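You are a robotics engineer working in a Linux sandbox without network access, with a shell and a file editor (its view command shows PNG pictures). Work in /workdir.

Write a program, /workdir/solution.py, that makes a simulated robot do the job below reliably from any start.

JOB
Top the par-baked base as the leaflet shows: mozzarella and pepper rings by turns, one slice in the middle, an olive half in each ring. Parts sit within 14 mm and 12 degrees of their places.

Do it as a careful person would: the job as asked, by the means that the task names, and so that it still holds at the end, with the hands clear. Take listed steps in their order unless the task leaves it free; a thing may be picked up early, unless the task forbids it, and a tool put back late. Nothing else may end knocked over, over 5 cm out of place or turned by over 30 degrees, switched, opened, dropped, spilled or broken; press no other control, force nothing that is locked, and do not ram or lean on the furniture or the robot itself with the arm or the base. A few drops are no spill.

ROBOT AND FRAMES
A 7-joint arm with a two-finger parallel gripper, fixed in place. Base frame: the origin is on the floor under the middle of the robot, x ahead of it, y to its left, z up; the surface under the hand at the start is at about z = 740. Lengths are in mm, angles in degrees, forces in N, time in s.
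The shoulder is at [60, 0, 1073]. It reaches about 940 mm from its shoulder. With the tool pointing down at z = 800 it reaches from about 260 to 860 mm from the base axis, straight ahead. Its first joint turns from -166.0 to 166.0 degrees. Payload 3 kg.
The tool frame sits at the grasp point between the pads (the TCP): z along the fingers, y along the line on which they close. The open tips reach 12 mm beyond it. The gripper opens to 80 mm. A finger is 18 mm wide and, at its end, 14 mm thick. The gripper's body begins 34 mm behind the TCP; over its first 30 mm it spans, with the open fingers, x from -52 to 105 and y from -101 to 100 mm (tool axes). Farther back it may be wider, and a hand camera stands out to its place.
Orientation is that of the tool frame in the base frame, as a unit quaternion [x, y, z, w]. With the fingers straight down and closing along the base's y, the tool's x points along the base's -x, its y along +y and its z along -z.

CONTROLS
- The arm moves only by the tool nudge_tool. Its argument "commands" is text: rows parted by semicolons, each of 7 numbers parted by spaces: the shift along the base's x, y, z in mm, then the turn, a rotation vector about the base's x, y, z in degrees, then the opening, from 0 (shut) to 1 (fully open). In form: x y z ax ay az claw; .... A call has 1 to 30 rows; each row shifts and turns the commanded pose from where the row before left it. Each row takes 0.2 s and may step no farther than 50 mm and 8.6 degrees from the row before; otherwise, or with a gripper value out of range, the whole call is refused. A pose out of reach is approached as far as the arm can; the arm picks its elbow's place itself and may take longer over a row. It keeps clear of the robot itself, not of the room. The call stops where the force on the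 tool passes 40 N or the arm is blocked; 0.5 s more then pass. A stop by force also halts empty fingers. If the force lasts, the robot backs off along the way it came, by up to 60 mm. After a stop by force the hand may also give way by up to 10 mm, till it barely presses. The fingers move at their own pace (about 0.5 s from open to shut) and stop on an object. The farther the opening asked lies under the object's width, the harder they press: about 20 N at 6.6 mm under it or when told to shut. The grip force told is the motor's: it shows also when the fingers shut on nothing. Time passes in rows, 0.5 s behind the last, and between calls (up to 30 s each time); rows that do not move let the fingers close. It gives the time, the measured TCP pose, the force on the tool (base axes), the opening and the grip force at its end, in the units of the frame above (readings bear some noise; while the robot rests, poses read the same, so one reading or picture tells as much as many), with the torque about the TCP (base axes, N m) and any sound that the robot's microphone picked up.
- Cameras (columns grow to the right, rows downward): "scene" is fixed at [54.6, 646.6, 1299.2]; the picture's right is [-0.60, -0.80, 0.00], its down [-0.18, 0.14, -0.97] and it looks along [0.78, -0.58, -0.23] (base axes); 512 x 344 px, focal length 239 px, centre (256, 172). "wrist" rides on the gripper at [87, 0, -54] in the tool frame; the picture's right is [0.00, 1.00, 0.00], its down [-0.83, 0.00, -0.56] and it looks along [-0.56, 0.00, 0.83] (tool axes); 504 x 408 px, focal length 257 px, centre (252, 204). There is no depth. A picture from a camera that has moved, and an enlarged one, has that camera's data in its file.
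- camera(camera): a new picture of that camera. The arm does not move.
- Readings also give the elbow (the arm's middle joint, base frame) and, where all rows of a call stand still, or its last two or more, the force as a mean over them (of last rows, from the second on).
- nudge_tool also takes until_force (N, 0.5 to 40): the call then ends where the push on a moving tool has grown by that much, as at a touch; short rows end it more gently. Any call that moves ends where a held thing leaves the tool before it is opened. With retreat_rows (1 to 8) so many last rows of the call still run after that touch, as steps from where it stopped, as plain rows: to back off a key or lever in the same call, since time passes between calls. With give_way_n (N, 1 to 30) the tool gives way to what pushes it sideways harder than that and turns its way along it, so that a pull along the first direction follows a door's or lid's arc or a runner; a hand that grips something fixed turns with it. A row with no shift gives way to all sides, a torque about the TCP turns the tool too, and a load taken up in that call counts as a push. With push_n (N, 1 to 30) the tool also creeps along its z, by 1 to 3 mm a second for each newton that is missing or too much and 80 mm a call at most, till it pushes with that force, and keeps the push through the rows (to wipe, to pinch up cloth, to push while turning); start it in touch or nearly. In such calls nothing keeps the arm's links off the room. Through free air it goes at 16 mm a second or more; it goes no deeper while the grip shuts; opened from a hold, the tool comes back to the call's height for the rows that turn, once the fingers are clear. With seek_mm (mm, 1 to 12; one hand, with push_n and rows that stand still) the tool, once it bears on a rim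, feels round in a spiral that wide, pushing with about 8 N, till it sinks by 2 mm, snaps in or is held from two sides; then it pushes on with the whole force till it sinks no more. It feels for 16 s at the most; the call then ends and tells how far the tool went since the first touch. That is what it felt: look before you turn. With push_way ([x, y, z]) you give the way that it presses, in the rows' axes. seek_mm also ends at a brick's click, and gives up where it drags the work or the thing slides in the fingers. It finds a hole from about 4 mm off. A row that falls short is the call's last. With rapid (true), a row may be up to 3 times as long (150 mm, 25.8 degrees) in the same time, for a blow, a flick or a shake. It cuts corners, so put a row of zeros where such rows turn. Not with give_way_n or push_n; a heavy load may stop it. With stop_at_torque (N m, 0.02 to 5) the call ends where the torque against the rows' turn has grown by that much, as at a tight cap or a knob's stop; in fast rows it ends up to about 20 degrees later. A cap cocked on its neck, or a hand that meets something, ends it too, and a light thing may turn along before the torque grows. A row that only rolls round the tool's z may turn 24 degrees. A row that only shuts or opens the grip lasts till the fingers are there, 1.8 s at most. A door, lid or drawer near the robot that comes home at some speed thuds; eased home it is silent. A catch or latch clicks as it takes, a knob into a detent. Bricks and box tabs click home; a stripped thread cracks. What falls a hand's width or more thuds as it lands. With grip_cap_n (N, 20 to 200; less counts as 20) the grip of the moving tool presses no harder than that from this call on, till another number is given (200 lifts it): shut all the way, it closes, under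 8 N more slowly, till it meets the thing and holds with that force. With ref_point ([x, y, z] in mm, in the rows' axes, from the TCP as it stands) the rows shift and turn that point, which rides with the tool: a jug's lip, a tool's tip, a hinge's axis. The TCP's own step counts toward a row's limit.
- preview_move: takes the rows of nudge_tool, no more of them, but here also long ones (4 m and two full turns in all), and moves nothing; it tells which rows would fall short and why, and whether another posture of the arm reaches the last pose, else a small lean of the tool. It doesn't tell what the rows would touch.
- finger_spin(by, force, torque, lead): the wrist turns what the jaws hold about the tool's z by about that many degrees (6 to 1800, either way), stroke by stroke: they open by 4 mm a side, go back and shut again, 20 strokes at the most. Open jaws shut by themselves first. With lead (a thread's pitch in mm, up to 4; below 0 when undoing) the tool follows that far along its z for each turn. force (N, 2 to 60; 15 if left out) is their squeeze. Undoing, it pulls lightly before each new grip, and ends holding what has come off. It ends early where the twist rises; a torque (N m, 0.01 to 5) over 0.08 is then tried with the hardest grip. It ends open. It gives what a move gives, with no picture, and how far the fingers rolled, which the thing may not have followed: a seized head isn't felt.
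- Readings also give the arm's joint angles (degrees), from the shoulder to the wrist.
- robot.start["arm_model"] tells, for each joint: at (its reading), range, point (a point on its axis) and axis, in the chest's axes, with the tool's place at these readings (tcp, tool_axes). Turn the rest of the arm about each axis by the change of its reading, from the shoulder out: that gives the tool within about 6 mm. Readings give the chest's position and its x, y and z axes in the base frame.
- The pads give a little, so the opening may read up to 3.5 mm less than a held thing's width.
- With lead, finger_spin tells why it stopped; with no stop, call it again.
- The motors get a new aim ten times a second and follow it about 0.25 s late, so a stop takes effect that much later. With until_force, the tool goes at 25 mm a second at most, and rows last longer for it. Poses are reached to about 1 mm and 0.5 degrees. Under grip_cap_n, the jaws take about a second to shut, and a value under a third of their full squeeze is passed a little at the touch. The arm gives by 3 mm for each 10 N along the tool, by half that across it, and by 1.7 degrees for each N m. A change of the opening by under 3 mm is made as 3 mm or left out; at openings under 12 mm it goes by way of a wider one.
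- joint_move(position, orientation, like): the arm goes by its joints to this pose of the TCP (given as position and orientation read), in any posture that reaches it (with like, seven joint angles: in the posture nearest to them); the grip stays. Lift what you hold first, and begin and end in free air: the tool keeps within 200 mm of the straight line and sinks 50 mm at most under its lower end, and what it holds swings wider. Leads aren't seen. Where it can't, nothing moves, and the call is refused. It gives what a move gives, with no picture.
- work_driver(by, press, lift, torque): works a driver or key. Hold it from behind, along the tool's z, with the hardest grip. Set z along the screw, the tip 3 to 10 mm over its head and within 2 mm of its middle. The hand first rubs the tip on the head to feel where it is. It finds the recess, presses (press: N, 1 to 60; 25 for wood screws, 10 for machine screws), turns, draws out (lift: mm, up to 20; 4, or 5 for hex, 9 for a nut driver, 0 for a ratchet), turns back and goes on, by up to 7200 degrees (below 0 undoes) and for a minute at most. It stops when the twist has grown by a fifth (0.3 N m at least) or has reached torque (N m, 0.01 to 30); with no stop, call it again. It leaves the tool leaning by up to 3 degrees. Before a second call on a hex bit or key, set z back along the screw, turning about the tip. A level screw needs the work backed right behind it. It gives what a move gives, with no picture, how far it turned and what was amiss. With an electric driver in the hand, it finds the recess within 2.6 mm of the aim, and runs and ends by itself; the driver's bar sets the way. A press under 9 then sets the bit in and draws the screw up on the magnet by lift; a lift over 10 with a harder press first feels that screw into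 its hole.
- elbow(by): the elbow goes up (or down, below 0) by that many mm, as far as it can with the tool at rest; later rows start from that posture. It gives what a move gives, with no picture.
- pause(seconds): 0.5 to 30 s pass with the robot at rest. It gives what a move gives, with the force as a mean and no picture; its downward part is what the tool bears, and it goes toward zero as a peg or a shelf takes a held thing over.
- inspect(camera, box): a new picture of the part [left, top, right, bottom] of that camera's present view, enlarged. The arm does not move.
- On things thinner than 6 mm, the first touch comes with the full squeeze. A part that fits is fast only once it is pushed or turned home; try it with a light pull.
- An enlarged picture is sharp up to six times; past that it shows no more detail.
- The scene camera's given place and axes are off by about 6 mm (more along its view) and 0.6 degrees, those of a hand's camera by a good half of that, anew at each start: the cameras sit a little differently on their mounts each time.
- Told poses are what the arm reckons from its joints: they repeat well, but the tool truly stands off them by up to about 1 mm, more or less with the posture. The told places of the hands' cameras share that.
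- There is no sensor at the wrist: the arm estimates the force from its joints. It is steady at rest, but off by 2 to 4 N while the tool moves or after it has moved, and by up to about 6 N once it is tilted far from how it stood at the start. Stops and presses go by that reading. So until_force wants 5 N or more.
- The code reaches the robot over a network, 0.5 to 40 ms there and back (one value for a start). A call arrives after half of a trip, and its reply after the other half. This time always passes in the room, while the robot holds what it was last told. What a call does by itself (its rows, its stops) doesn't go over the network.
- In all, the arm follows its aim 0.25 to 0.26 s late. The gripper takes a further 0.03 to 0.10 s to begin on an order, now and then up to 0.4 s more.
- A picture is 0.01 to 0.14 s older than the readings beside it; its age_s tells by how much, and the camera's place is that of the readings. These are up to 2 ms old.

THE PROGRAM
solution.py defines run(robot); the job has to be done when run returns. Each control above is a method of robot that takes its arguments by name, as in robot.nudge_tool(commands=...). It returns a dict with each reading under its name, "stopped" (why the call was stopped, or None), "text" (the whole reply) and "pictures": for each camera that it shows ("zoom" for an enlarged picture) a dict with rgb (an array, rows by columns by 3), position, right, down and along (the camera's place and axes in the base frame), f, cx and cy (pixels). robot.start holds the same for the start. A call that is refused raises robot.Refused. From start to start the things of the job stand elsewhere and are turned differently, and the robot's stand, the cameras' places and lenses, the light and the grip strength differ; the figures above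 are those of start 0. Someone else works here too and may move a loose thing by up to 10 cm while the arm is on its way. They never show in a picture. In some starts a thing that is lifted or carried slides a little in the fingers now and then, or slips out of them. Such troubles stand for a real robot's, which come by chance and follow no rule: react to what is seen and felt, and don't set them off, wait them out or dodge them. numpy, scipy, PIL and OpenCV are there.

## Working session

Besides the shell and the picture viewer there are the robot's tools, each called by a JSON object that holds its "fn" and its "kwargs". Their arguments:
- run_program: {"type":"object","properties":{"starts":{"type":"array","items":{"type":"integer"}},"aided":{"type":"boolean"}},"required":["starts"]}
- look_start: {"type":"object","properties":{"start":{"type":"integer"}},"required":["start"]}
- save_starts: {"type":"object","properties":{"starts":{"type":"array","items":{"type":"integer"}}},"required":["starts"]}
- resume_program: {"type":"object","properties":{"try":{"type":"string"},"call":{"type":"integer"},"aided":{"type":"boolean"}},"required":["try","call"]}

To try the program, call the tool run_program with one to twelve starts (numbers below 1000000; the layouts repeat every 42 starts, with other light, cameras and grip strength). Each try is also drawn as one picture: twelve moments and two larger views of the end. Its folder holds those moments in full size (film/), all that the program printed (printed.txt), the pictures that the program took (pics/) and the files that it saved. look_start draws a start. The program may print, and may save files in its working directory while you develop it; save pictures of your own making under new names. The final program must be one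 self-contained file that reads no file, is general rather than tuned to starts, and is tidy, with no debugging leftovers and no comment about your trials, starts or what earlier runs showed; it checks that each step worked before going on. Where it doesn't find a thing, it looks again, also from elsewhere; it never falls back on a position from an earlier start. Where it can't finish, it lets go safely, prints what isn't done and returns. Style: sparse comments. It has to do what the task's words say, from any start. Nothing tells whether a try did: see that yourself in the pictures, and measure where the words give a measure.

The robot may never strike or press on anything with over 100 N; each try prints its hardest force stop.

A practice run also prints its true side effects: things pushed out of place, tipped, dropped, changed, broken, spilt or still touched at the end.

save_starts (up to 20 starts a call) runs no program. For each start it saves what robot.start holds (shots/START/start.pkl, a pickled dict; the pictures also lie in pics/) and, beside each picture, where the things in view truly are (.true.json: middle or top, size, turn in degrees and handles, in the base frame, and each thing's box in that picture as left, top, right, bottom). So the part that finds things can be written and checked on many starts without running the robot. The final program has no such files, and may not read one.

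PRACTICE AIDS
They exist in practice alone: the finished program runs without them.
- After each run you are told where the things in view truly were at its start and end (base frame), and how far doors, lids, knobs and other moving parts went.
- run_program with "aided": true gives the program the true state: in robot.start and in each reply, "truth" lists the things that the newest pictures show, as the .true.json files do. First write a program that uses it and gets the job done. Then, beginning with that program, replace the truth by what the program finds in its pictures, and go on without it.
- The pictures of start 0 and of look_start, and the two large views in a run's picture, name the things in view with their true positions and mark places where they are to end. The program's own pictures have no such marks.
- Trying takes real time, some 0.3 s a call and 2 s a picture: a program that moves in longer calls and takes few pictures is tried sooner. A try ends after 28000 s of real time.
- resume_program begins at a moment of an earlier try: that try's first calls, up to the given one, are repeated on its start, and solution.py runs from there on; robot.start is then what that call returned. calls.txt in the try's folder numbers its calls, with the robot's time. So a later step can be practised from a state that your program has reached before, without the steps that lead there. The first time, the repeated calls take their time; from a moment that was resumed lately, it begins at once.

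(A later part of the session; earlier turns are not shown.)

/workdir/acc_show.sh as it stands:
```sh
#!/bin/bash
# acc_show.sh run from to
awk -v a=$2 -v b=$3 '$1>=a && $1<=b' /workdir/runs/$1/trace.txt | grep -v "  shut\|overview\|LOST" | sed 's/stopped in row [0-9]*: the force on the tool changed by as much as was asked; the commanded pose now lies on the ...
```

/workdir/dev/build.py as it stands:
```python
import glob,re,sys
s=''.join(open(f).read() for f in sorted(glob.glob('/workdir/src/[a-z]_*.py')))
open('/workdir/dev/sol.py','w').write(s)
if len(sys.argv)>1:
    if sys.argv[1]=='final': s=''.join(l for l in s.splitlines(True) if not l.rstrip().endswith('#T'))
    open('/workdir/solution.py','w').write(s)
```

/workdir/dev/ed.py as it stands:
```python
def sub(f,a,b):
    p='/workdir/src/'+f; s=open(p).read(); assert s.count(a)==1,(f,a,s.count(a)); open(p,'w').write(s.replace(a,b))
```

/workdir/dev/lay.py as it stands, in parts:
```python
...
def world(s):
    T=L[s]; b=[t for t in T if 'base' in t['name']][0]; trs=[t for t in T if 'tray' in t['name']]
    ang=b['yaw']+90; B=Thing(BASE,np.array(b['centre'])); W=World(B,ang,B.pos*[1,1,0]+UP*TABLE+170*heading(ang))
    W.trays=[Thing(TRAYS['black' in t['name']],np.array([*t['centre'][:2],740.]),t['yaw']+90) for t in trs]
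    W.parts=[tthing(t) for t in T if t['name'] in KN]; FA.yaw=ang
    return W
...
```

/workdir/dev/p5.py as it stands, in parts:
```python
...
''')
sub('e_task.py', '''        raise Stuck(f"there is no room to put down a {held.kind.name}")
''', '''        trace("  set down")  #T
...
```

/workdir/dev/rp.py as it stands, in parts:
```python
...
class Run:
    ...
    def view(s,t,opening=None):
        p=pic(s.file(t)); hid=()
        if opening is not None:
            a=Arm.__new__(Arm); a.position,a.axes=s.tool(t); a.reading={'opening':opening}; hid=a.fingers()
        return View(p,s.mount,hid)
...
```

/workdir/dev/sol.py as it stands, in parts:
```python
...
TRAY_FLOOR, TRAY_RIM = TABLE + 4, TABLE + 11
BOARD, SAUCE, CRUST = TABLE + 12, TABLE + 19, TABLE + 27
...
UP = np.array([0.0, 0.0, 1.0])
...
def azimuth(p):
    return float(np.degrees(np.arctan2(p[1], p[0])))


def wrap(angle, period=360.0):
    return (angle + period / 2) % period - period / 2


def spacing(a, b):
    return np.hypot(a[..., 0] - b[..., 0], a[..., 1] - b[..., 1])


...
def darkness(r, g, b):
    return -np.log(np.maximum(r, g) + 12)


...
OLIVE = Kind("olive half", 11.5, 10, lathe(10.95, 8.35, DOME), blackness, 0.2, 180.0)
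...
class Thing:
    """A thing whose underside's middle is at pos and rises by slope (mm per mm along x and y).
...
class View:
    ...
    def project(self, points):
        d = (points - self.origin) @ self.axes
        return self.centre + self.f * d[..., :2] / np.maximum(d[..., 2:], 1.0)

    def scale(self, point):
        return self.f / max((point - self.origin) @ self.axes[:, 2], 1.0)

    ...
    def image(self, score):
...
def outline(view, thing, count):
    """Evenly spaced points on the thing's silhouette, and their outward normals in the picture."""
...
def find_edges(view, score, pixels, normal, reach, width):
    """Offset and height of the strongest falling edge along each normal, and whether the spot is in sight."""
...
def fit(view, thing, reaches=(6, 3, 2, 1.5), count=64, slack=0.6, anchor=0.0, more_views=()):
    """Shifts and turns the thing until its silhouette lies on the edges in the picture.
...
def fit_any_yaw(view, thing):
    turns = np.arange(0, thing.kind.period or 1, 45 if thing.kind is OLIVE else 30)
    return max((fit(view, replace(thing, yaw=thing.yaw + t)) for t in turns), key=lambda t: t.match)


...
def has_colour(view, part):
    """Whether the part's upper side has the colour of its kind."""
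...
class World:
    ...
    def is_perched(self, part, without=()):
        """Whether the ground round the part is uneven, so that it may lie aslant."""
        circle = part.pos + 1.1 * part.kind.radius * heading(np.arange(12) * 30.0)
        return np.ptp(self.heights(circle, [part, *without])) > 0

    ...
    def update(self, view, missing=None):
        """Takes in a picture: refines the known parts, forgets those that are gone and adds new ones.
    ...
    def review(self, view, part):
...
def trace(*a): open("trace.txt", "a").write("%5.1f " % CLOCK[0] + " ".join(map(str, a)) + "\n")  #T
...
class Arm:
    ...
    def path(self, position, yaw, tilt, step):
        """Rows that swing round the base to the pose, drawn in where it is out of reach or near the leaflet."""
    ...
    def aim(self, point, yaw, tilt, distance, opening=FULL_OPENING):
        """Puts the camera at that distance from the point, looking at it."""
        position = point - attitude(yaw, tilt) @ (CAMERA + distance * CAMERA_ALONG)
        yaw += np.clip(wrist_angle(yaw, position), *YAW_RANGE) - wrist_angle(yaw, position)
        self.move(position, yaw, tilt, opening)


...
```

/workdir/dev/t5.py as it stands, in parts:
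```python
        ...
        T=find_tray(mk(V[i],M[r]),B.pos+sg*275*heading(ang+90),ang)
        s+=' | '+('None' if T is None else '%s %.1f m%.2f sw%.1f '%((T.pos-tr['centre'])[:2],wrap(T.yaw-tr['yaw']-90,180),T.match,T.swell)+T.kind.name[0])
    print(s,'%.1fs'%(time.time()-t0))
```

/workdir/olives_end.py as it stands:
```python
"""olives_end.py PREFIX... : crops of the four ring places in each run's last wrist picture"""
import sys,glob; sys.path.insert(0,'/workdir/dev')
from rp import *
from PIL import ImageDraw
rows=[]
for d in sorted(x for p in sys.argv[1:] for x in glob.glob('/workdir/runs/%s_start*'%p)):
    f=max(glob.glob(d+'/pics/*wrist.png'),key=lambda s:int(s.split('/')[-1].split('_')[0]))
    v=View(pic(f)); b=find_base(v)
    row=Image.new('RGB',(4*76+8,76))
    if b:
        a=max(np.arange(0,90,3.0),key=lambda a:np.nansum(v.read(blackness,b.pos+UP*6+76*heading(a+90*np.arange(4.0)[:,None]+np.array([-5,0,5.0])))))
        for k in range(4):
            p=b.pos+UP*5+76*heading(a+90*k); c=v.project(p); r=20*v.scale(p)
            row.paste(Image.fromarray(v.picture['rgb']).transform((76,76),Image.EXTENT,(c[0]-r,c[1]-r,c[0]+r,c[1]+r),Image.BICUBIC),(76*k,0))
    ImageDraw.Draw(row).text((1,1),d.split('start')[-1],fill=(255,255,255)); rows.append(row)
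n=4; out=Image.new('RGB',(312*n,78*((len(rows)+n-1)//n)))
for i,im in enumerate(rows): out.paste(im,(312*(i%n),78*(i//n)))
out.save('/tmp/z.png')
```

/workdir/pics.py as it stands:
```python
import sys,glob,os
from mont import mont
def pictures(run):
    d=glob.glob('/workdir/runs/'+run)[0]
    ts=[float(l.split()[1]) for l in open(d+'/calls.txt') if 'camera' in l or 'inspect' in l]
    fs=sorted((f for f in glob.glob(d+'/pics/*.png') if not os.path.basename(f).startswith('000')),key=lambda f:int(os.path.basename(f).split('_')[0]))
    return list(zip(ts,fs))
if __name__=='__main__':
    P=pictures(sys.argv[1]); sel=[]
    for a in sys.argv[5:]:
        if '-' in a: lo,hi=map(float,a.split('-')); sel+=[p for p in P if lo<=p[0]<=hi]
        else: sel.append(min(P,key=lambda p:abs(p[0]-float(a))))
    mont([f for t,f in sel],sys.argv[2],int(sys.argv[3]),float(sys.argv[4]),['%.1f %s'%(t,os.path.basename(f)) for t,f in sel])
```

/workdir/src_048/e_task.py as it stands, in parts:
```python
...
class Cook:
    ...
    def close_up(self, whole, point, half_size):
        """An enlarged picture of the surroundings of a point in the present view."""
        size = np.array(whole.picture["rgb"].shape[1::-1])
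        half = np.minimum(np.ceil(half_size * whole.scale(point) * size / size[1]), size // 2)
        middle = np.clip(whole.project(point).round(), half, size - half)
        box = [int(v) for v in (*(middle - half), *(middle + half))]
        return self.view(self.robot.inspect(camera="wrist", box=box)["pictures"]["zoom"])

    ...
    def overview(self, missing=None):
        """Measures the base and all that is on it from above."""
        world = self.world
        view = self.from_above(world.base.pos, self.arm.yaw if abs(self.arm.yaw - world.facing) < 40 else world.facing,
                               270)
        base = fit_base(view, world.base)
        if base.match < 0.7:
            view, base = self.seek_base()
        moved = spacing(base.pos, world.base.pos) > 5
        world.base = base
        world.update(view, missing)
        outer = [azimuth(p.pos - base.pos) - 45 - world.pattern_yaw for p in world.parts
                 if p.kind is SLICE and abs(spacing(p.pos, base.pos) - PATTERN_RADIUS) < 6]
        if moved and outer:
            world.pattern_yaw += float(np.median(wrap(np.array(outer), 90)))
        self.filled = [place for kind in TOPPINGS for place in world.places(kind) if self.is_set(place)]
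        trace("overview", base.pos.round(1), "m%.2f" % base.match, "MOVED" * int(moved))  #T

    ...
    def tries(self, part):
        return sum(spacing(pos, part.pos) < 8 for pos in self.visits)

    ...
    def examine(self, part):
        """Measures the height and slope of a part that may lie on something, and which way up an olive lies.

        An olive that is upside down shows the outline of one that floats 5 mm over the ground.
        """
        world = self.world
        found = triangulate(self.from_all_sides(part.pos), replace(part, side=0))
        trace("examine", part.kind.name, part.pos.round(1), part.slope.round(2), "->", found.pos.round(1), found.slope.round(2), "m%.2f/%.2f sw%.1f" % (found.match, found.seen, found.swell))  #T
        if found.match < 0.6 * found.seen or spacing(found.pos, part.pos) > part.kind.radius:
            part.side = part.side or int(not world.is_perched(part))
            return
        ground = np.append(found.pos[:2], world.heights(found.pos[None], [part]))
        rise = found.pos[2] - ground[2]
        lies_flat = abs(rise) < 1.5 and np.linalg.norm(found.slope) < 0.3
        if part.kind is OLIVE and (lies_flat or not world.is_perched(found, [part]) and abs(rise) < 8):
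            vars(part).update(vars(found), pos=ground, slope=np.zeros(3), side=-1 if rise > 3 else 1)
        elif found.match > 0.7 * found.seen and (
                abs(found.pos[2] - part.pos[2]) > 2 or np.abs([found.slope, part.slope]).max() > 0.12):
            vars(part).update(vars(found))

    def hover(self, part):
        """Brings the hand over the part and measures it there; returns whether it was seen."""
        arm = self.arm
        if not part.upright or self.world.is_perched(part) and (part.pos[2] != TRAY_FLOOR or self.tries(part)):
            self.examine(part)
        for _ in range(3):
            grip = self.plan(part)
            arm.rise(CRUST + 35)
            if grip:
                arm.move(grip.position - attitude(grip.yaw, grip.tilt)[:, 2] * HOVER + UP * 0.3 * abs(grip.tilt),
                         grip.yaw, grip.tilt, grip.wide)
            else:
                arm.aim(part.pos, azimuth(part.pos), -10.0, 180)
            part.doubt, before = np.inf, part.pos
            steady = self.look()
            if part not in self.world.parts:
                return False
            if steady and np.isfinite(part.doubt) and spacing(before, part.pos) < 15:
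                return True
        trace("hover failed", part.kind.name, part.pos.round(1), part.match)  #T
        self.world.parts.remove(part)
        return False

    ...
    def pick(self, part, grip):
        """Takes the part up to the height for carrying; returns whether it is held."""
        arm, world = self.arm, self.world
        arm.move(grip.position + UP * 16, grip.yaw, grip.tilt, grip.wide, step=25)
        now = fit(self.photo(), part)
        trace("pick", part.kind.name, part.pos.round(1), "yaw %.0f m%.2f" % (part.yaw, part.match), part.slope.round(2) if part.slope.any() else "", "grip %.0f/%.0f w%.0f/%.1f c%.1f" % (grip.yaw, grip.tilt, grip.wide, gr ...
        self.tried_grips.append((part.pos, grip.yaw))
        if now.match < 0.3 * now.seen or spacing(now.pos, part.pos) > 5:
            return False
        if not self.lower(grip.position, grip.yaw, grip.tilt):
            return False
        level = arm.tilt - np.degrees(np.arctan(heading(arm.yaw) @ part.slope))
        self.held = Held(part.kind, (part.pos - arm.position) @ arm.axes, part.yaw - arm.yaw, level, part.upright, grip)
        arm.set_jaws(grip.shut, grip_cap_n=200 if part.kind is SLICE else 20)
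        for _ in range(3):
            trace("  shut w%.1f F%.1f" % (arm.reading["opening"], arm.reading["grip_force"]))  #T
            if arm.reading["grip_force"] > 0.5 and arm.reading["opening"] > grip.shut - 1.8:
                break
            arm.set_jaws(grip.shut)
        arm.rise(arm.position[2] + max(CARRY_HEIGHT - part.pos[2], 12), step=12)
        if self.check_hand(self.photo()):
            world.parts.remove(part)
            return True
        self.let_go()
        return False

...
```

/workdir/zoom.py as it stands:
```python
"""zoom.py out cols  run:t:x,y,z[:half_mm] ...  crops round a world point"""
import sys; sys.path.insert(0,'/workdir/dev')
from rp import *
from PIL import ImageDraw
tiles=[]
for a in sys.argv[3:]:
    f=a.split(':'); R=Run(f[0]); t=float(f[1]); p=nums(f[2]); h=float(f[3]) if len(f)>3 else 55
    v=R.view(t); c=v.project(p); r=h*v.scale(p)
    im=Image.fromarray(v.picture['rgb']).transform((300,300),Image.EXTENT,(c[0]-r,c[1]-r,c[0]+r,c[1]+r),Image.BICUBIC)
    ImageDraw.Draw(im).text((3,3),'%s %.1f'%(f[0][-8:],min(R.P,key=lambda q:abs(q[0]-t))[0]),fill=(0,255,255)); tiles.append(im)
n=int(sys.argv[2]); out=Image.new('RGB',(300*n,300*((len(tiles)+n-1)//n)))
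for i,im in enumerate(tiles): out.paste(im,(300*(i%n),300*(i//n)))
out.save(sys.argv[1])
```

```bash
cd /workdir/dev; cat rp.py; python3 build.py >/dev/null; cat > /tmp/t1.py <<'E'
import sys; sys.path.insert(0,'/workdir/dev')
from rp import *
R=Run('049_start109')
for t in (647.5,655.1,658.6,662.2,664.7,668.3,682.7,783,869):
    v=R.view(t)
    o=Thing(OLIVE,np.array([632.3,324.8,740.]),0.0,side=-1)
    f=fit_any_yaw(v,o)
    print(t,f.pos.round(1),'yaw %.0f m%.2f/%.2f sw%.1f'%(f.yaw,f.match,f.seen,f.swell),has_colour(v,f), v.origin.round(0))
    p,n=outline(v,f,32); px=v.project(p)
    off,h,_=find_edges(v,blackness,px,n,3,1.3); print('    ',np.round(h,2))
E
python3 /tmp/t1.py
```

```text
import sys,json,numpy as np,re
sys.path[:0]=['/workdir','/workdir/dev']
from PIL import Image
from pics import pictures
from sol import *
import sol
def pic(f):
    d=json.load(open(f[:-4]+'.json')); d['rgb']=np.array(Image.open(f).convert('RGB')); return d
def nums(s): return np.array([float(x) for x in re.findall(r'-?\d+\.?\d*(?:e-?\d+)?',s)])
class Run:
    def __init__(s,name):
        import glob
        s.dir=glob.glob('/workdir/runs/'+name)[0]; s.P=pictures(name); s.T=open(s.dir+'/trace.txt').read().splitlines()
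        n=nums([l for l in s.T if 'mount' in l][0]); s.mount=n[1:7]; s.base=n[7:10]; s.facing=n[10]
    def file(s,t): return min(s.P,key=lambda p:abs(p[0]-t))[1]
    def view(s,t,opening=None):
        p=pic(s.file(t)); hid=()
        if opening is not None:
            a=Arm.__new__(Arm); a.position,a.axes=s.tool(t); a.reading={'opening':opening}; hid=a.fingers()
        return View(p,s.mount,hid)
    def tool(s,t):
        p=pic(s.file(t)); C=np.array([p['right'],p['down'],p['along']]).T
        al=CAMERA_ALONG/np.linalg.norm(CAMERA_ALONG); r=np.array([0,1.,0]); Ct=np.array([r,np.cross(al,r),al]).T
        ax=C@Ct.T; return np.array(p['position'])-ax@CAMERA,ax
    def world(s):
        b=Thing(BASE,s.base.copy()); return World(b,s.facing,s.base*[1,1,0]+UP*741+170*heading(s.facing))
647.5 [632.5 325.4 740. ] yaw 93 m0.83/1.00 sw-0.4 True [533. 346. 916.]
     [0.54 0.58 0.61 0.6  0.63 0.62 0.58 0.58 0.53 0.46 0.   0.   0.   0.44
 0.47 0.6  0.51 0.44 0.41 0.42 0.44 0.47 0.54 0.59 0.62 0.58 0.56 0.54
 0.55 0.57 0.6  0.59]
655.1 [632.2 325.6 740. ] yaw 97 m0.66/1.00 sw0.4 True [567. 399. 885.]
     [0.33 0.35 0.33 0.3  0.29 0.28 0.26 0.14 0.   0.33 0.35 0.38 0.4  0.43
 0.08 0.19 0.37 0.31 0.23 0.19 0.17 0.19 0.22 0.24 0.21 0.2  0.18 0.16
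 0.18 0.23 0.29 0.31]
658.6 [632.3 325.2 740. ] yaw 94 m0.83/1.00 sw-0.3 True [579. 242. 884.]
     [0.63 0.65 0.69 0.63 0.56 0.48 0.39 0.57 0.54 0.52 0.47 0.4  0.38 0.48
 0.44 0.   0.25 0.31 0.34 0.4  0.43 0.42 0.45 0.49 0.48 0.47 0.49 0.55
 0.59 0.6  0.61 0.63]
662.2 [632.5 324.9 740. ] yaw 88 m0.72/1.00 sw-0.4 True [728. 295. 885.]
     [ 0.42  0.41  0.38  0.25  0.05  0.    0.    0.    0.27  0.29  0.28  0.27
  0.23  0.23  0.29  0.38 -0.    0.13  0.28  0.45  0.55  0.58  0.6   0.59
  0.54  0.44  0.34  0.37  0.41  0.43  0.43  0.42]
664.7 [629.5 322.6 740. ] yaw 4 m0.33/1.00 sw0.4 True [673. 254. 889.]
     [ 0.23  0.2   0.18  0.15  0.02 -0.   -0.    0.    0.    0.    0.    0.
  0.18  0.42  0.35 -0.    0.    0.02  0.05  0.    0.    0.11  0.12  0.1
  0.14  0.23  0.24  0.33  0.38  0.34  0.31  0.29]
668.3 [632.5 324.4 740. ] yaw 77 m0.91/1.00 sw-1.1 True [ 502.  404. 1023.]
     [0.55 0.56 0.56 0.55 0.55 0.55 0.54 0.49 0.49 0.51 0.47 0.42 0.36 0.31
 0.38 0.44 0.39 0.39 0.44 0.48 0.51 0.52 0.53 0.54 0.53 0.51 0.51 0.53
 0.54 0.54 0.55 0.57]
682.7 [629.7 322.9 740. ] yaw 13 m0.41/1.00 sw0.7 True [671. 253. 889.]
     [ 0.26  0.21  0.22  0.18  0.07 -0.    0.    0.    0.    0.    0.    0.
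  0.22  0.45  0.39 -0.    0.    0.03  0.06  0.    0.06  0.1   0.07  0.09
  0.17  0.22  0.28  0.35  0.39  0.39  0.31  0.23]
783 [629.9 322.8 740. ] yaw 11 m0.41/1.00 sw0.6 True [670. 252. 890.]
     [ 0.27  0.25  0.24  0.2   0.04 -0.   -0.   -0.    0.    0.    0.01  0.
  0.21  0.45  0.37  0.32 -0.    0.02  0.    0.    0.    0.06  0.07  0.1
  0.16  0.23  0.29  0.37  0.38  0.39  0.34  0.29]
869 [632.7 324.1 740. ] yaw 85 m0.69/1.00 sw-0.4 True [664. 263. 897.]
     [0.5  0.49 0.54 0.53 0.48 0.42 0.27 0.46 0.53 0.52 0.51 0.41 0.31 0.24
 0.   0.   0.   0.07 0.11 0.13 0.15 0.2  0.2  0.22 0.23 0.26 0.27 0.3
 0.37 0.48 0.54 0.5 ]
```

```bash
cd /workdir/dev; sed -n 305,325p ../src/e_task.py; cat > /tmp/e1.py <<'E'
from ed import sub
sub('e_task.py', '''        An olive that is upside down shows the outline of one that floats 5 mm over the ground.
        """''', '''        An olive that is upside down shows the outline of one that floats 5 mm over the ground.
        Returns whether the views agreed.
        """''')
sub('e_task.py', '''            part.side = part.side or int(not world.is_perched(part))
            return
''', '''            part.side = part.side or int(not world.is_perched(part))
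            return False
''')
sub('e_task.py', '''        lies_flat = abs(rise) < 1.5 and np.linalg.norm(found.slope) < 0.3
''', '''        lies_flat = min(abs(rise), abs(rise - 5)) < 1.5 and np.linalg.norm(found.slope) < 0.3
''')
sub('e_task.py', '''            vars(part).update(vars(found))

    def hover(self, part):
        """Brings the hand over the part and measures it there; returns whether it was seen."""
        arm = self.arm
        if not part.upright or self.world.is_perched(part) and (part.pos[2] != TRAY_FLOOR or self.tries(part)):
            self.examine(part)
''', '''            vars(part).update(vars(found))
        return True

    def hover(self, part):
        """Brings the hand over the part and measures it there; returns whether it was seen.

        The cut face of an olive may glare from there, so its place is taken from the views all round.
        """
        arm = self.arm
        unsure = not part.upright or self.world.is_perched(part) and (part.pos[2] != TRAY_FLOOR or self.tries(part))
        examined = unsure and self.examine(part)
''')
sub('e_task.py', '''                arm.aim(part.pos, azimuth(part.pos), -10.0, 180)
''', '''                arm.aim(part.pos, azimuth(part.pos), -10.0, 180)
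            if examined and part.side < 0:
                return True
''')
sub('e_task.py', '''        if now.match < 0.3 * now.seen or spacing(now.pos, part.pos) > 5:
''', '''        if part.side >= 0 and (now.match < 0.3 * now.seen or spacing(now.pos, part.pos) > 5):
''')
E
cp /tmp/e1.py ./e1.py; python3 e1.py; rm e1.py; python3 build.py dev; grep -n " 64[0-9]\.\| 65[0-9]\." ../runs/049_start109/calls.txt | cut -c1-110
```

```text
        return False

    def check_hand(self, view):
        """Whether the part is still between the fingers; notes how it lies there."""
        held, arm = self.held, self.arm
        expected = held.thing(arm)
        if held.kind is OLIVE:
            view = self.close_up(view, expected.pos + UP * 5, 22)
        found = max((fit(view, expected, reaches) for reaches in ((4, 2.5, 1.5), (9, 5, 2.5, 1.5))),
                    key=lambda t: t.match)
        if held.kind is OLIVE and found.match < 0.7 * found.seen:
            found = max(found, fit_any_yaw(view, found), key=lambda t: t.match)
        offset = (found.pos - arm.position) @ arm.axes
        in_sight = (found.match > max(0.5 * found.seen, 0.15) and abs(found.swell) < 1.5 and abs(offset[1]) < 5
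                    and has_colour(view, found))
        trace("  hand", offset.round(1), "yaw %.1f" % wrap(found.yaw - arm.yaw - 45 * (held.kind is RING), held.kind.period or 1), "m%.2f/%.2f sw%.1f" % (found.match, found.seen, found.swell), in_sight, "w%.1f F%.1f" % (arm.reading["opening"], arm.reading["grip_force"]))  #T
        if in_sight:
            held.offset = offset * [1, 0, 1]
            trust = np.clip((found.match / found.seen - 0.65) / 0.3, 0.2, 1) if held.kind is OLIVE else 1
            held.yaw += trust * wrap(found.yaw - arm.yaw - held.yaw, held.kind.period or 360)
        if held.kind is RING and held.is_square():
428:428 640.4 s nudge_tool
429:429 642.0 s nudge_tool
430:430 642.0 s camera
431:431 642.0 s inspect
432:432 644.3 s nudge_tool
433:433 645.3 s nudge_tool
434:434 646.4 s nudge_tool
435:435 647.5 s nudge_tool
436:436 647.5 s camera
437:437 650.6 s nudge_tool
438:438 650.6 s camera
439:439 655.1 s nudge_tool
440:440 655.1 s camera
441:441 658.6 s nudge_tool
442:442 658.6 s camera
```

{"fn": "resume_program", "kwargs": {"try": "049_start109", "call": 435}}

```text
start 109: the program ran to its end; ended at 857 s after 112 calls; force stops 0; side effects: none; picture: runs/050_start109/film.png
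truly, at the start (base frame, mm): mozzarella slice middle [345.0, 563.0, 749.0], turned 4.0 degrees; mozzarella slice middle [312.0, 647.0, 749.0], turned 102.0 degrees; mozzarella slice middle [400.0, 627.0, 749.0], turned 58.0 degrees; mozzarella slice middle [368.0, 712.0, 749.0], turned -140.0 degrees; mozzarella slice middle [456.0, 691.0, 749.0], turned -113.0 degrees; green pepper ring middle [770.0, 374.0, 748.0], turned 50.0 degrees; green pepper ring middle [853.0, 310.0, 748.0], turned 129.0 degrees; green pepper ring middle [723.0, 298.0, 748.0], turned 71.0 degrees; green pepper ring middle [779.0, 242.0, 748.0], turned 62.0 degrees; black olive half middle [682.0, 250.0, 749.0], turned -137.0 degrees; black olive half middle [633.0, 221.0, 749.0], turned 139.0 degrees; black olive half middle [701.0, 171.0, 749.0], turned -150.0 degrees; black tray middle [370.0, 653.0, 745.0], turned -41.0 degrees
truly, at the end (base frame, mm): mozzarella slice middle [631.0, 454.0, 764.0], turned -64.0 degrees; mozzarella slice middle [553.0, 529.0, 764.0], turned 34.0 degrees; mozzarella slice middle [553.0, 453.0, 764.0], turned -13.0 degrees; mozzarella slice middle [553.0, 378.0, 764.0], turned -145.0 degrees; mozzarella slice middle [479.0, 454.0, 764.0], turned -159.0 degrees; green pepper ring middle [607.0, 507.0, 763.0], turned 43.0 degrees; green pepper ring middle [607.0, 400.0, 763.0], turned 45.0 degrees; green pepper ring middle [498.0, 399.0, 763.0], turned 45.0 degrees; green pepper ring middle [499.0, 513.0, 763.0], turned 135.0 degrees; black olive half middle [499.0, 510.0, 764.0], turned -45.0 degrees; black olive half middle [498.0, 399.0, 764.0], turned 140.0 degrees; black olive half middle [605.0, 399.0, 764.0], turned -44.0 degrees; black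 olive half middle [608.0, 506.0, 764.0], turned -42.0 degrees; par-baked base middle [553.0, 454.0, 759.0], turned -45.0 degrees; round serving board middle [553.0, 454.0, 746.0], turned -45.0 degrees
```

```bash
cd /workdir; ./acc_show.sh 050_start109 0 9999 170; echo; grep -n "olive" runs/049_start119/trace.txt | tail -30 | cut -c1-170; tail -12 runs/049_start119/trace.txt | cut -c1-170; python3 olives_end.py 049 050
```

```text
656.1 new ring [608.4 403.2 759. ] [0. 0. 0.] m1.00 sw1.3 9
656.1 new ring [608.8 510.2 759. ] [0. 0. 0.] m1.00 sw1.0 9
656.1 new ring [500.4 402.3 759. ] [0. 0. 0.] m1.00 sw1.0 9
656.1 new ring [500.6 515.9 759. ] [0. 0. 0.] m1.00 sw0.8 9
656.1 new slice [481. 456.8 759. ] [0. 0. 0.] m1.00 sw0.2 9
656.1 new slice [554.7 456.2 759. ] [0. 0. 0.] m1.00 sw0.9 9
656.1 new slice [631.9 457.7 759. ] [0. 0. 0.] m0.77 sw0.2 9
656.1 new slice [555.2 381.4 759. ] [0. 0. 0.] m0.94 sw0.8 9
656.1 new slice [554.9 532.7 759. ] [0. 0. 0.] m1.00 sw0.4 9
656.1 new olive [499.9 401.1 759. ] [0. 0. 0.] m1.00 sw-0.3 9
656.1 new olive [609.3 508.5 759. ] [0. 0. 0.] m1.00 sw-0.6 9
656.1 new olive [636.9 327.6 740. ] [0. 0. 0.] m0.91 sw-1.3 9
656.1 new olive [500.4 512.7 759. ] [0. 0. 0.] m1.00 sw-0.5 9
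656.1 gone olive [636.9 327.6 740. ] m0.19 True False
672.9 new ring [606.3 398.9 759. ] [0. 0. 0.] m1.00 sw1.3 9
672.9 new ring [607.4 505.7 759. ] [0. 0. 0.] m0.95 sw1.0 9
672.9 new ring [498.3 398.6 759. ] [0. 0. 0.] m1.00 sw0.9 9
672.9 new ring [499.2 512. 759. ] [0. 0. 0.] m1.00 sw0.7 9
672.9 new slice [552.9 452.2 759. ] [0. 0. 0.] m1.00 sw0.8 9
672.9 new slice [479.3 453.2 759. ] [0. 0. 0.] m1.00 sw0.1 9
672.9 new slice [630.1 453.1 759. ] [0. 0. 0.] m0.78 sw0.3 9
672.9 new slice [553. 377.5 759. ] [0. 0. 0.] m0.92 sw0.8 9
672.9 new slice [553.4 528.4 759. ] [0. 0. 0.] m1.00 sw0.3 9
672.9 new olive [497.8 397.4 759. ] [0. 0. 0.] m1.00 sw-0.3 9
672.9 new olive [634.5 323.1 740. ] [0. 0. 0.] m0.92 sw-1.2 9
672.9 new olive [607.7 504.2 759. ] [0. 0. 0.] m1.00 sw-0.6 9
672.9 new olive [499. 508.7 759. ] [0. 0. 0.] m1.00 sw-0.5 9
672.9 gone olive [634.5 323.1 740. ] m0.19 False False
672.9 new ring [606.2 398.9 759. ] [0. 0. 0.] m1.00 sw1.3 9
672.9 new ring [607.3 505.8 759. ] [0. 0. 0.] m1.00 sw1.0 9
672.9 new ring [498.2 398.6 759. ] [0. 0. 0.] m1.00 sw1.0 9
672.9 new ring [499.2 512. 759. ] [0. 0. 0.] m1.00 sw0.8 9
672.9 new slice [552.8 452.2 759. ] [0. 0. 0.] m1.00 sw0.8 9
672.9 new slice [479.3 453.2 759. ] [0. 0. 0.] m1.00 sw0.2 9
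672.9 new slice [630.1 453.2 759. ] [0. 0. 0.] m0.77 sw0.3 9
672.9 new slice [552.9 377.5 759. ] [0. 0. 0.] m0.92 sw0.7 9
672.9 new slice [553.4 528.4 759. ] [0. 0. 0.] m1.00 sw0.3 9
672.9 new olive [497.8 397.5 759. ] [0. 0. 0.] m1.00 sw-0.3 9
672.9 new olive [634.5 323.1 740. ] [0. 0. 0.] m0.89 sw-1.3 9
672.9 new olive [607.7 504.2 759. ] [0. 0. 0.] m1.00 sw-0.6 9
672.9 new olive [498.9 508.7 759. ] [0. 0. 0.] m1.00 sw-0.5 9
672.9 gone olive [634.5 323.1 740. ] m0.19 False False
672.9 mount [-0.1 -5.1 -0.6 -0.2 -0.3 0.3] base [553.1 453.3 759. ] facing 44.9 [5, 4, 3] 2
704.9 STOP [388.5 597.6 756.9] [388.4 597.7 748.3] [-0.2, 1.7, 3.5]
707.5 STOP [388.8 597.8 757. ] [388.4 597.7 748.3] [-1.9, 2.0, 1.8]
708.4 height [0.6 0.7]
721.3 examine olive [498.1 398.2 759. ] [0. 0. 0.] -> [498.1 397.9 758.5] [-0.03 -0.06 0. ] m1.00/1.00 sw-0.3
726.4 new olive [636.3 325. 740. ] [0. 0. 0.] m0.83 sw-0.3 9
738.8 examine olive [636.3 325. 740. ] [0. 0. 0.] -> [632.5 324.8 744.6] [-0.02 -0.18 0. ] m0.74/1.00 sw0.0
741.4 roll [632.5 324.8 740. ] False
742.8 pick olive [632.5 324.8 740. ] yaw 91 m0.74 grip 121/0 w29/15.2 c2.8 now [ 0.6 -0.5] 0.72/1.00
747.7 hand [-6.5 1.6 14.4] yaw 15.3 m0.47/0.59 sw-0.2 True w16.6 F4.6
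749.3 hand [-6.6 1.5 14.4] yaw 11.1 m0.45/0.61 sw-0.4 True w16.6 F4.2
752.2 put [676.9 236.8 744. ] drop 2.5 yaw 115 [-0.1 0.4 -0.2]
755.6 -> [ 1.6 -9.2 0. ] yaw -4.2 m0.88
768.2 examine olive [607.8 505.4 759. ] [0. 0. 0.] -> [607.9 504.9 758.9] [-0. -0.05 0. ] m0.98/1.00 sw-0.3
784.2 examine olive [499.4 509.6 759. ] [0. 0. 0.] -> [498.9 509.7 758.6] [-0.06 -0.06 0. ] m1.00/1.00 sw-0.3
801.5 examine olive [678.6 227.6 744. ] [0. 0. 0.] -> [677.8 228. 748.4] [-0.1 -0.09 0. ] m1.00/1.00 sw0.0
804.3 roll [677.8 228. 744. ] 15.901603587639201
819.7 gone olive [677.8 228. 744. ] m0.00 False True
819.7 new olive [716.7 235.2 744. ] [0. 0. 0.] m1.00 sw-0.3 9
830.3 examine olive [716.7 235.2 744. ] [0. 0. 0.] -> [716.9 235.2 743.4] [ 0.01 -0.03 0. ] m1.00/1.00 sw-0.2
835.7 pick olive [717.1 234.9 744. ] yaw -93 m1.00 grip 87/0 w28/13.8 c0.1 now [-0.2 -0.6] 1.00/1.00
840.3 hand [-0.9 0.6 14.3] yaw -1.8 m0.47/0.47 sw0.2 True w16.0 F8.8
842.6 hand [-1.5 1.2 14.3] yaw -1.4 m0.48/0.50 sw0.1 True w16.0 F9.5
845.0 put [606.4 399.6 759. ] drop 10.0 yaw 136 [-0.2 -0.4 0. ]
848.1 -> [-0.4 -1.1 0. ] yaw 1.6 m1.00

101:527.8 pick olive half [ 610.4 -254.8  744. ] yaw -3 m1.00  grip -3/0 w28/13.8 c0.0 now [-0.4 -0.1] 1.00/1.00
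107:549.5 pick olive half [ 610.4 -324.9  744. ] yaw -13 m1.00  grip -13/0 w28/13.8 c0.0 now [-0.5  0.2] 1.00/1.00
113:571.5 pick olive half [ 568.2 -335.9  744. ] yaw -49 m1.00  grip -49/0 w28/13.8 c0.1 now [-0.2  0.5] 1.00/1.00
116:576.3 ACCIDENT olive half near [ 599. -165.  794.] row 6/13
118:587.2    new olive half [ 600.9 -171.1  740. ] [0. 0. 0.] m1.00 sw-0.2 9
119:593.1 pick olive half [ 568.  -218.8  744. ] yaw -74 m1.00  grip -74/0 w24/13.8 c0.9 now [ 0. -0.] 1.00/1.00
125:616.5 examine olive half [ 600.5 -170.4  740. ] [0. 0. 0.] -> [ 600.7 -170.6  739.9] [-0.04 -0.06  0.  ] m0.99/1.00 sw-0.0
126:621.0 pick olive half [ 600.8 -170.6  740. ] yaw -69 m1.00  grip 81/0 w29/15.2 c1.5 now [-0.1  0. ] 1.00/1.00
597.8   hand [-0.4  1.7 14.9] yaw 2.5 m0.58/0.59 sw0.2 True w16.1 F9.4
600.0   hand [ 0.2  1.1 14.9] yaw 3.4 m0.44/0.52 sw0.2 True w16.1 F8.9
602.3   put [587.6 -20.7 759. ] drop 8.5 yaw -92 [ 0.1 -0.2 -0.8]
605.4   -> [ 1.3 -0.5  0. ] yaw -2.9 m0.83
616.5 examine olive half [ 600.5 -170.4  740. ] [0. 0. 0.] -> [ 600.7 -170.6  739.9] [-0.04 -0.06  0.  ] m0.99/1.00 sw-0.0
621.0 pick olive half [ 600.8 -170.6  740. ] yaw -69 m1.00  grip 81/0 w29/15.2 c1.5 now [-0.1  0. ] 1.00/1.00
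624.3   shut w17.1 F8.4
625.8   hand [-2.7 -1.  14.7] yaw 17.9 m0.55/0.58 sw0.1 True w17.1 F8.0
627.4   hand [-2.6 -1.  14.7] yaw 17.6 m0.58/0.58 sw0.1 True w17.1 F8.1
630.9   put [665.1 -97.6 759. ] drop 10.0 yaw 73 [ 0.5 -0.3 -0.2]
634.2   -> [ 0.9 -4.4  0. ] yaw 2.8 m0.84
638.0 overview [663.6 -20.  759. ] m1.00 
```

View /tmp/z.png

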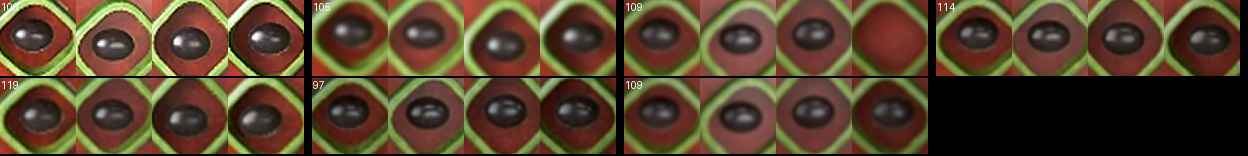

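```bash
cd /workdir; cat truth.py | head -30; ls runs/049_start119 | head; ls runs/049_start119/film | head -20; cat olives_end.py; python3 zoom.py /tmp/z.png 4 049_start119:621:600.7,-170.6,745:25 049_start119:634.2:665,-101,764:30 049_start119:638:665,-101,764:30 049_start119:638:587,-21,764:30
```

```text
import json,pickle,glob,numpy as np
def things(s):
    out=[]
    for c in('wrist','scene'):
        for t in json.load(open(f'shots/{s}/pics/000_{c}.true.json'))['things']:
            if not any(o['name']==t['name'] and o['centre']==t['centre'] for o in out): out.append(t)
    return out
def start(s): return pickle.load(open(f'shots/{s}/start.pkl','rb'))
def starts(): return sorted(int(p.split('/')[1]) for p in glob.glob('shots/*/start.pkl'))
calls.txt
film
film.png
pics
printed.txt
solution.py
trace.txt
00_0s.png
01_25s.png
02_76s.png
03_100s.png
04_127s.png
05_166s.png
06_209s.png
07_264s.png
08_329s.png
09_415s.png
10_525s.png
11_641s.png
"""olives_end.py PREFIX... : crops of the four ring places in each run's last wrist picture"""
import sys,glob; sys.path.insert(0,'/workdir/dev')
from rp import *
from PIL import ImageDraw
rows=[]
for d in sorted(x for p in sys.argv[1:] for x in glob.glob('/workdir/runs/%s_start*'%p)):
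    f=max(glob.glob(d+'/pics/*wrist.png'),key=lambda s:int(s.split('/')[-1].split('_')[0]))
    v=View(pic(f)); b=find_base(v)
    row=Image.new('RGB',(4*76+8,76))
    if b:
        a=max(np.arange(0,90,3.0),key=lambda a:np.nansum(v.read(blackness,b.pos+UP*6+76*heading(a+90*np.arange(4.0)[:,None]+np.array([-5,0,5.0])))))
        for k in range(4):
            p=b.pos+UP*5+76*heading(a+90*k); c=v.project(p); r=20*v.scale(p)
            row.paste(Image.fromarray(v.picture['rgb']).transform((76,76),Image.EXTENT,(c[0]-r,c[1]-r,c[0]+r,c[1]+r),Image.BICUBIC),(76*k,0))
    ImageDraw.Draw(row).text((1,1),d.split('start')[-1],fill=(255,255,255)); rows.append(row)
n=4; out=Image.new('RGB',(312*n,78*((len(rows)+n-1)//n)))
for i,im in enumerate(rows): out.paste(im,(312*(i%n),78*(i//n)))
out.save('/tmp/z.png')
```

View /tmp/z.png

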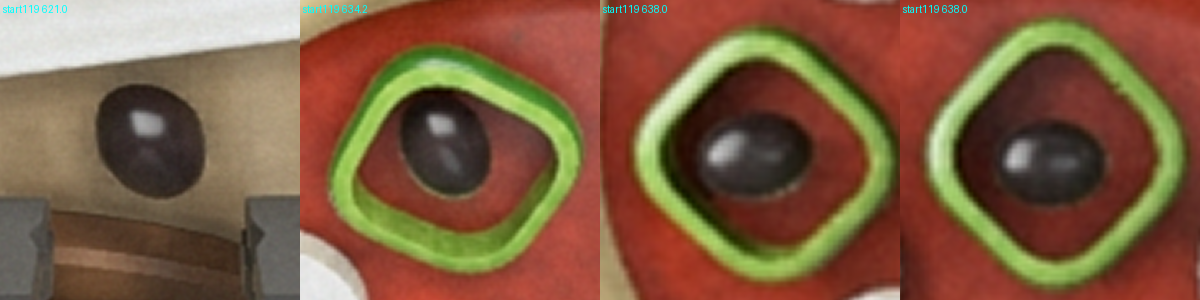

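```bash
cd /workdir/dev; cat > /tmp/t2.py <<'E'
import sys,glob; sys.path.insert(0,'/workdir/dev')
from rp import *
def mk(wd,ws):
    def s(r,g,b):
        high=np.maximum(r,g)
        return wd*darkness(r,g,b)-ws*(high-np.minimum(np.minimum(r,g),b))/(high+20)
    return s
kinds=[OLIVE]+[replace(OLIVE,score=mk(*w)) for w in ((0.5,1.5),(0.25,1.8),(0,2))]
R=Run('049_start119')
for t,p,y in ((634.2,(665,-101,759),90),(638,(665,-101,759),90),(605.4,(588,-21,759),90),(638,(588,-21,759),90)):
    v=R.view(t)
    print(t,p,['%.1f m%.2f sw%.1f'%(f.yaw,f.match,f.swell) for k in kinds for f in [fit(v,Thing(k,np.array(p,float),y))]])
E
python3 /tmp/t2.py
```

```text
634.2 (665, -101, 759) ['94.1 m0.84 sw0.3', '98.4 m0.92 sw-0.1', '95.8 m1.00 sw-0.2', '91.6 m0.95 sw-0.2']
638 (665, -101, 759) ['97.4 m0.72 sw-0.3', '93.6 m1.00 sw-0.0', '91.4 m0.98 sw-0.2', '86.6 m0.97 sw-0.4']
605.4 (588, -21, 759) ['88.1 m0.83 sw-0.1', '87.7 m0.72 sw-0.2', '89.8 m0.64 sw-0.9', '89.4 m0.69 sw-1.1']
638 (588, -21, 759) ['90.1 m0.91 sw-0.1', '87.5 m0.97 sw-0.2', '86.8 m1.00 sw-0.4', '87.3 m1.00 sw-0.7']
```

```bash
cd /workdir/dev; cat > /tmp/t3.py <<'E'
import sys,glob; sys.path.insert(0,'/workdir/dev')
from rp import *
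from PIL import ImageDraw
def mk(wd,ws):
    def s(r,g,b):
        high=np.maximum(r,g)
        return wd*darkness(r,g,b)-ws*(high-np.minimum(np.minimum(r,g),b))/(high+20)
    return s
kinds=[OLIVE]+[replace(OLIVE,score=mk(*w)) for w in ((0.5,1.5),(0,2))]
R=Run('049_start119')
tiles=[]
for t,p,y in ((634.2,(665,-101,759),90),(638,(665,-101,759),90)):
    v=R.view(t); p=np.array(p,float); c=v.project(p+UP*4); r=16*v.scale(p); S=300/(2*r)
    print(v.scale(p))
    for k in [None]+kinds:
        if k is None: im=Image.fromarray(v.picture['rgb']); k=OLIVE; f=fit(v,Thing(k,p,y)); f=replace(f,yaw=101.)
        else:
            a=v.image(k.score); w=a[int(c[1]-r):int(c[1]+r),int(c[0]-r):int(c[0]+r)]
            im=Image.fromarray(np.clip((a-w.min())/np.ptp(w)*255,0,255).astype('uint8')).convert('RGB'); f=fit(v,Thing(k,p,y))
        im=im.transform((300,300),Image.EXTENT,(c[0]-r+.5,c[1]-r+.5,c[0]+r+.5,c[1]+r+.5),Image.BICUBIC)
        d=ImageDraw.Draw(im)
        pts,n=outline(v,f,64)
        for q in (v.project(pts)-c+r)*S: d.ellipse((q[0]-1,q[1]-1,q[0]+1,q[1]+1),fill=(0,255,255))
        d.text((3,3),'%.1f'%f.yaw,fill=(255,255,0)); tiles.append(im)
out=Image.new('RGB',(1200,600))
for i,im in enumerate(tiles): out.paste(im,(300*(i%4),300*(i//4)))
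out.save('/tmp/z.png')
E
python3 /tmp/t3.py
```

```text
1.4802504789563415
0.9398114716632054
```

View /tmp/z.png

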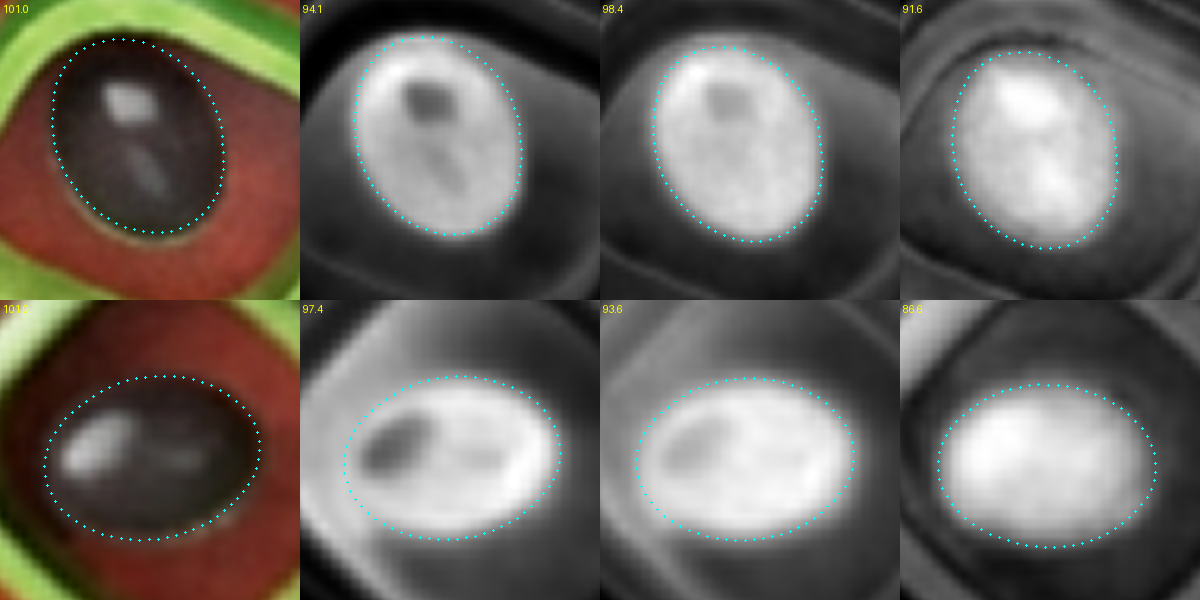

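```bash
cd /workdir/dev; cat > e1.py <<'E'
from ed import sub
sub('e_task.py', '''        world.update(view, missing)
        outer = [''', '''        world.update(view, missing)
        for olive in [p for p in world.parts if p.kind is OLIVE and p.pos[2] == SAUCE]:
            before = (olive.yaw, olive.match)  #T
            world.review(self.close_up(view, olive.pos + UP * 5, 30), olive)
            trace("   close", olive.pos.round(1), "yaw %.1f m%.2f" % (wrap(before[0], 180), before[1]), "-> %.1f m%.2f sw%.1f" % (wrap(olive.yaw, 180), olive.match, olive.swell))  #T
        outer = [''')
E
python3 e1.py; rm e1.py; python3 build.py dev; tail -8 ../runs/049_start119/calls.txt
```

```text
408 630.9 s nudge_tool
409 632.0 s nudge_tool
410 633.1 s nudge_tool
411 634.2 s nudge_tool
412 634.2 s camera
413 638.0 s nudge_tool
414 638.0 s camera
415 640.5 s nudge_tool
```

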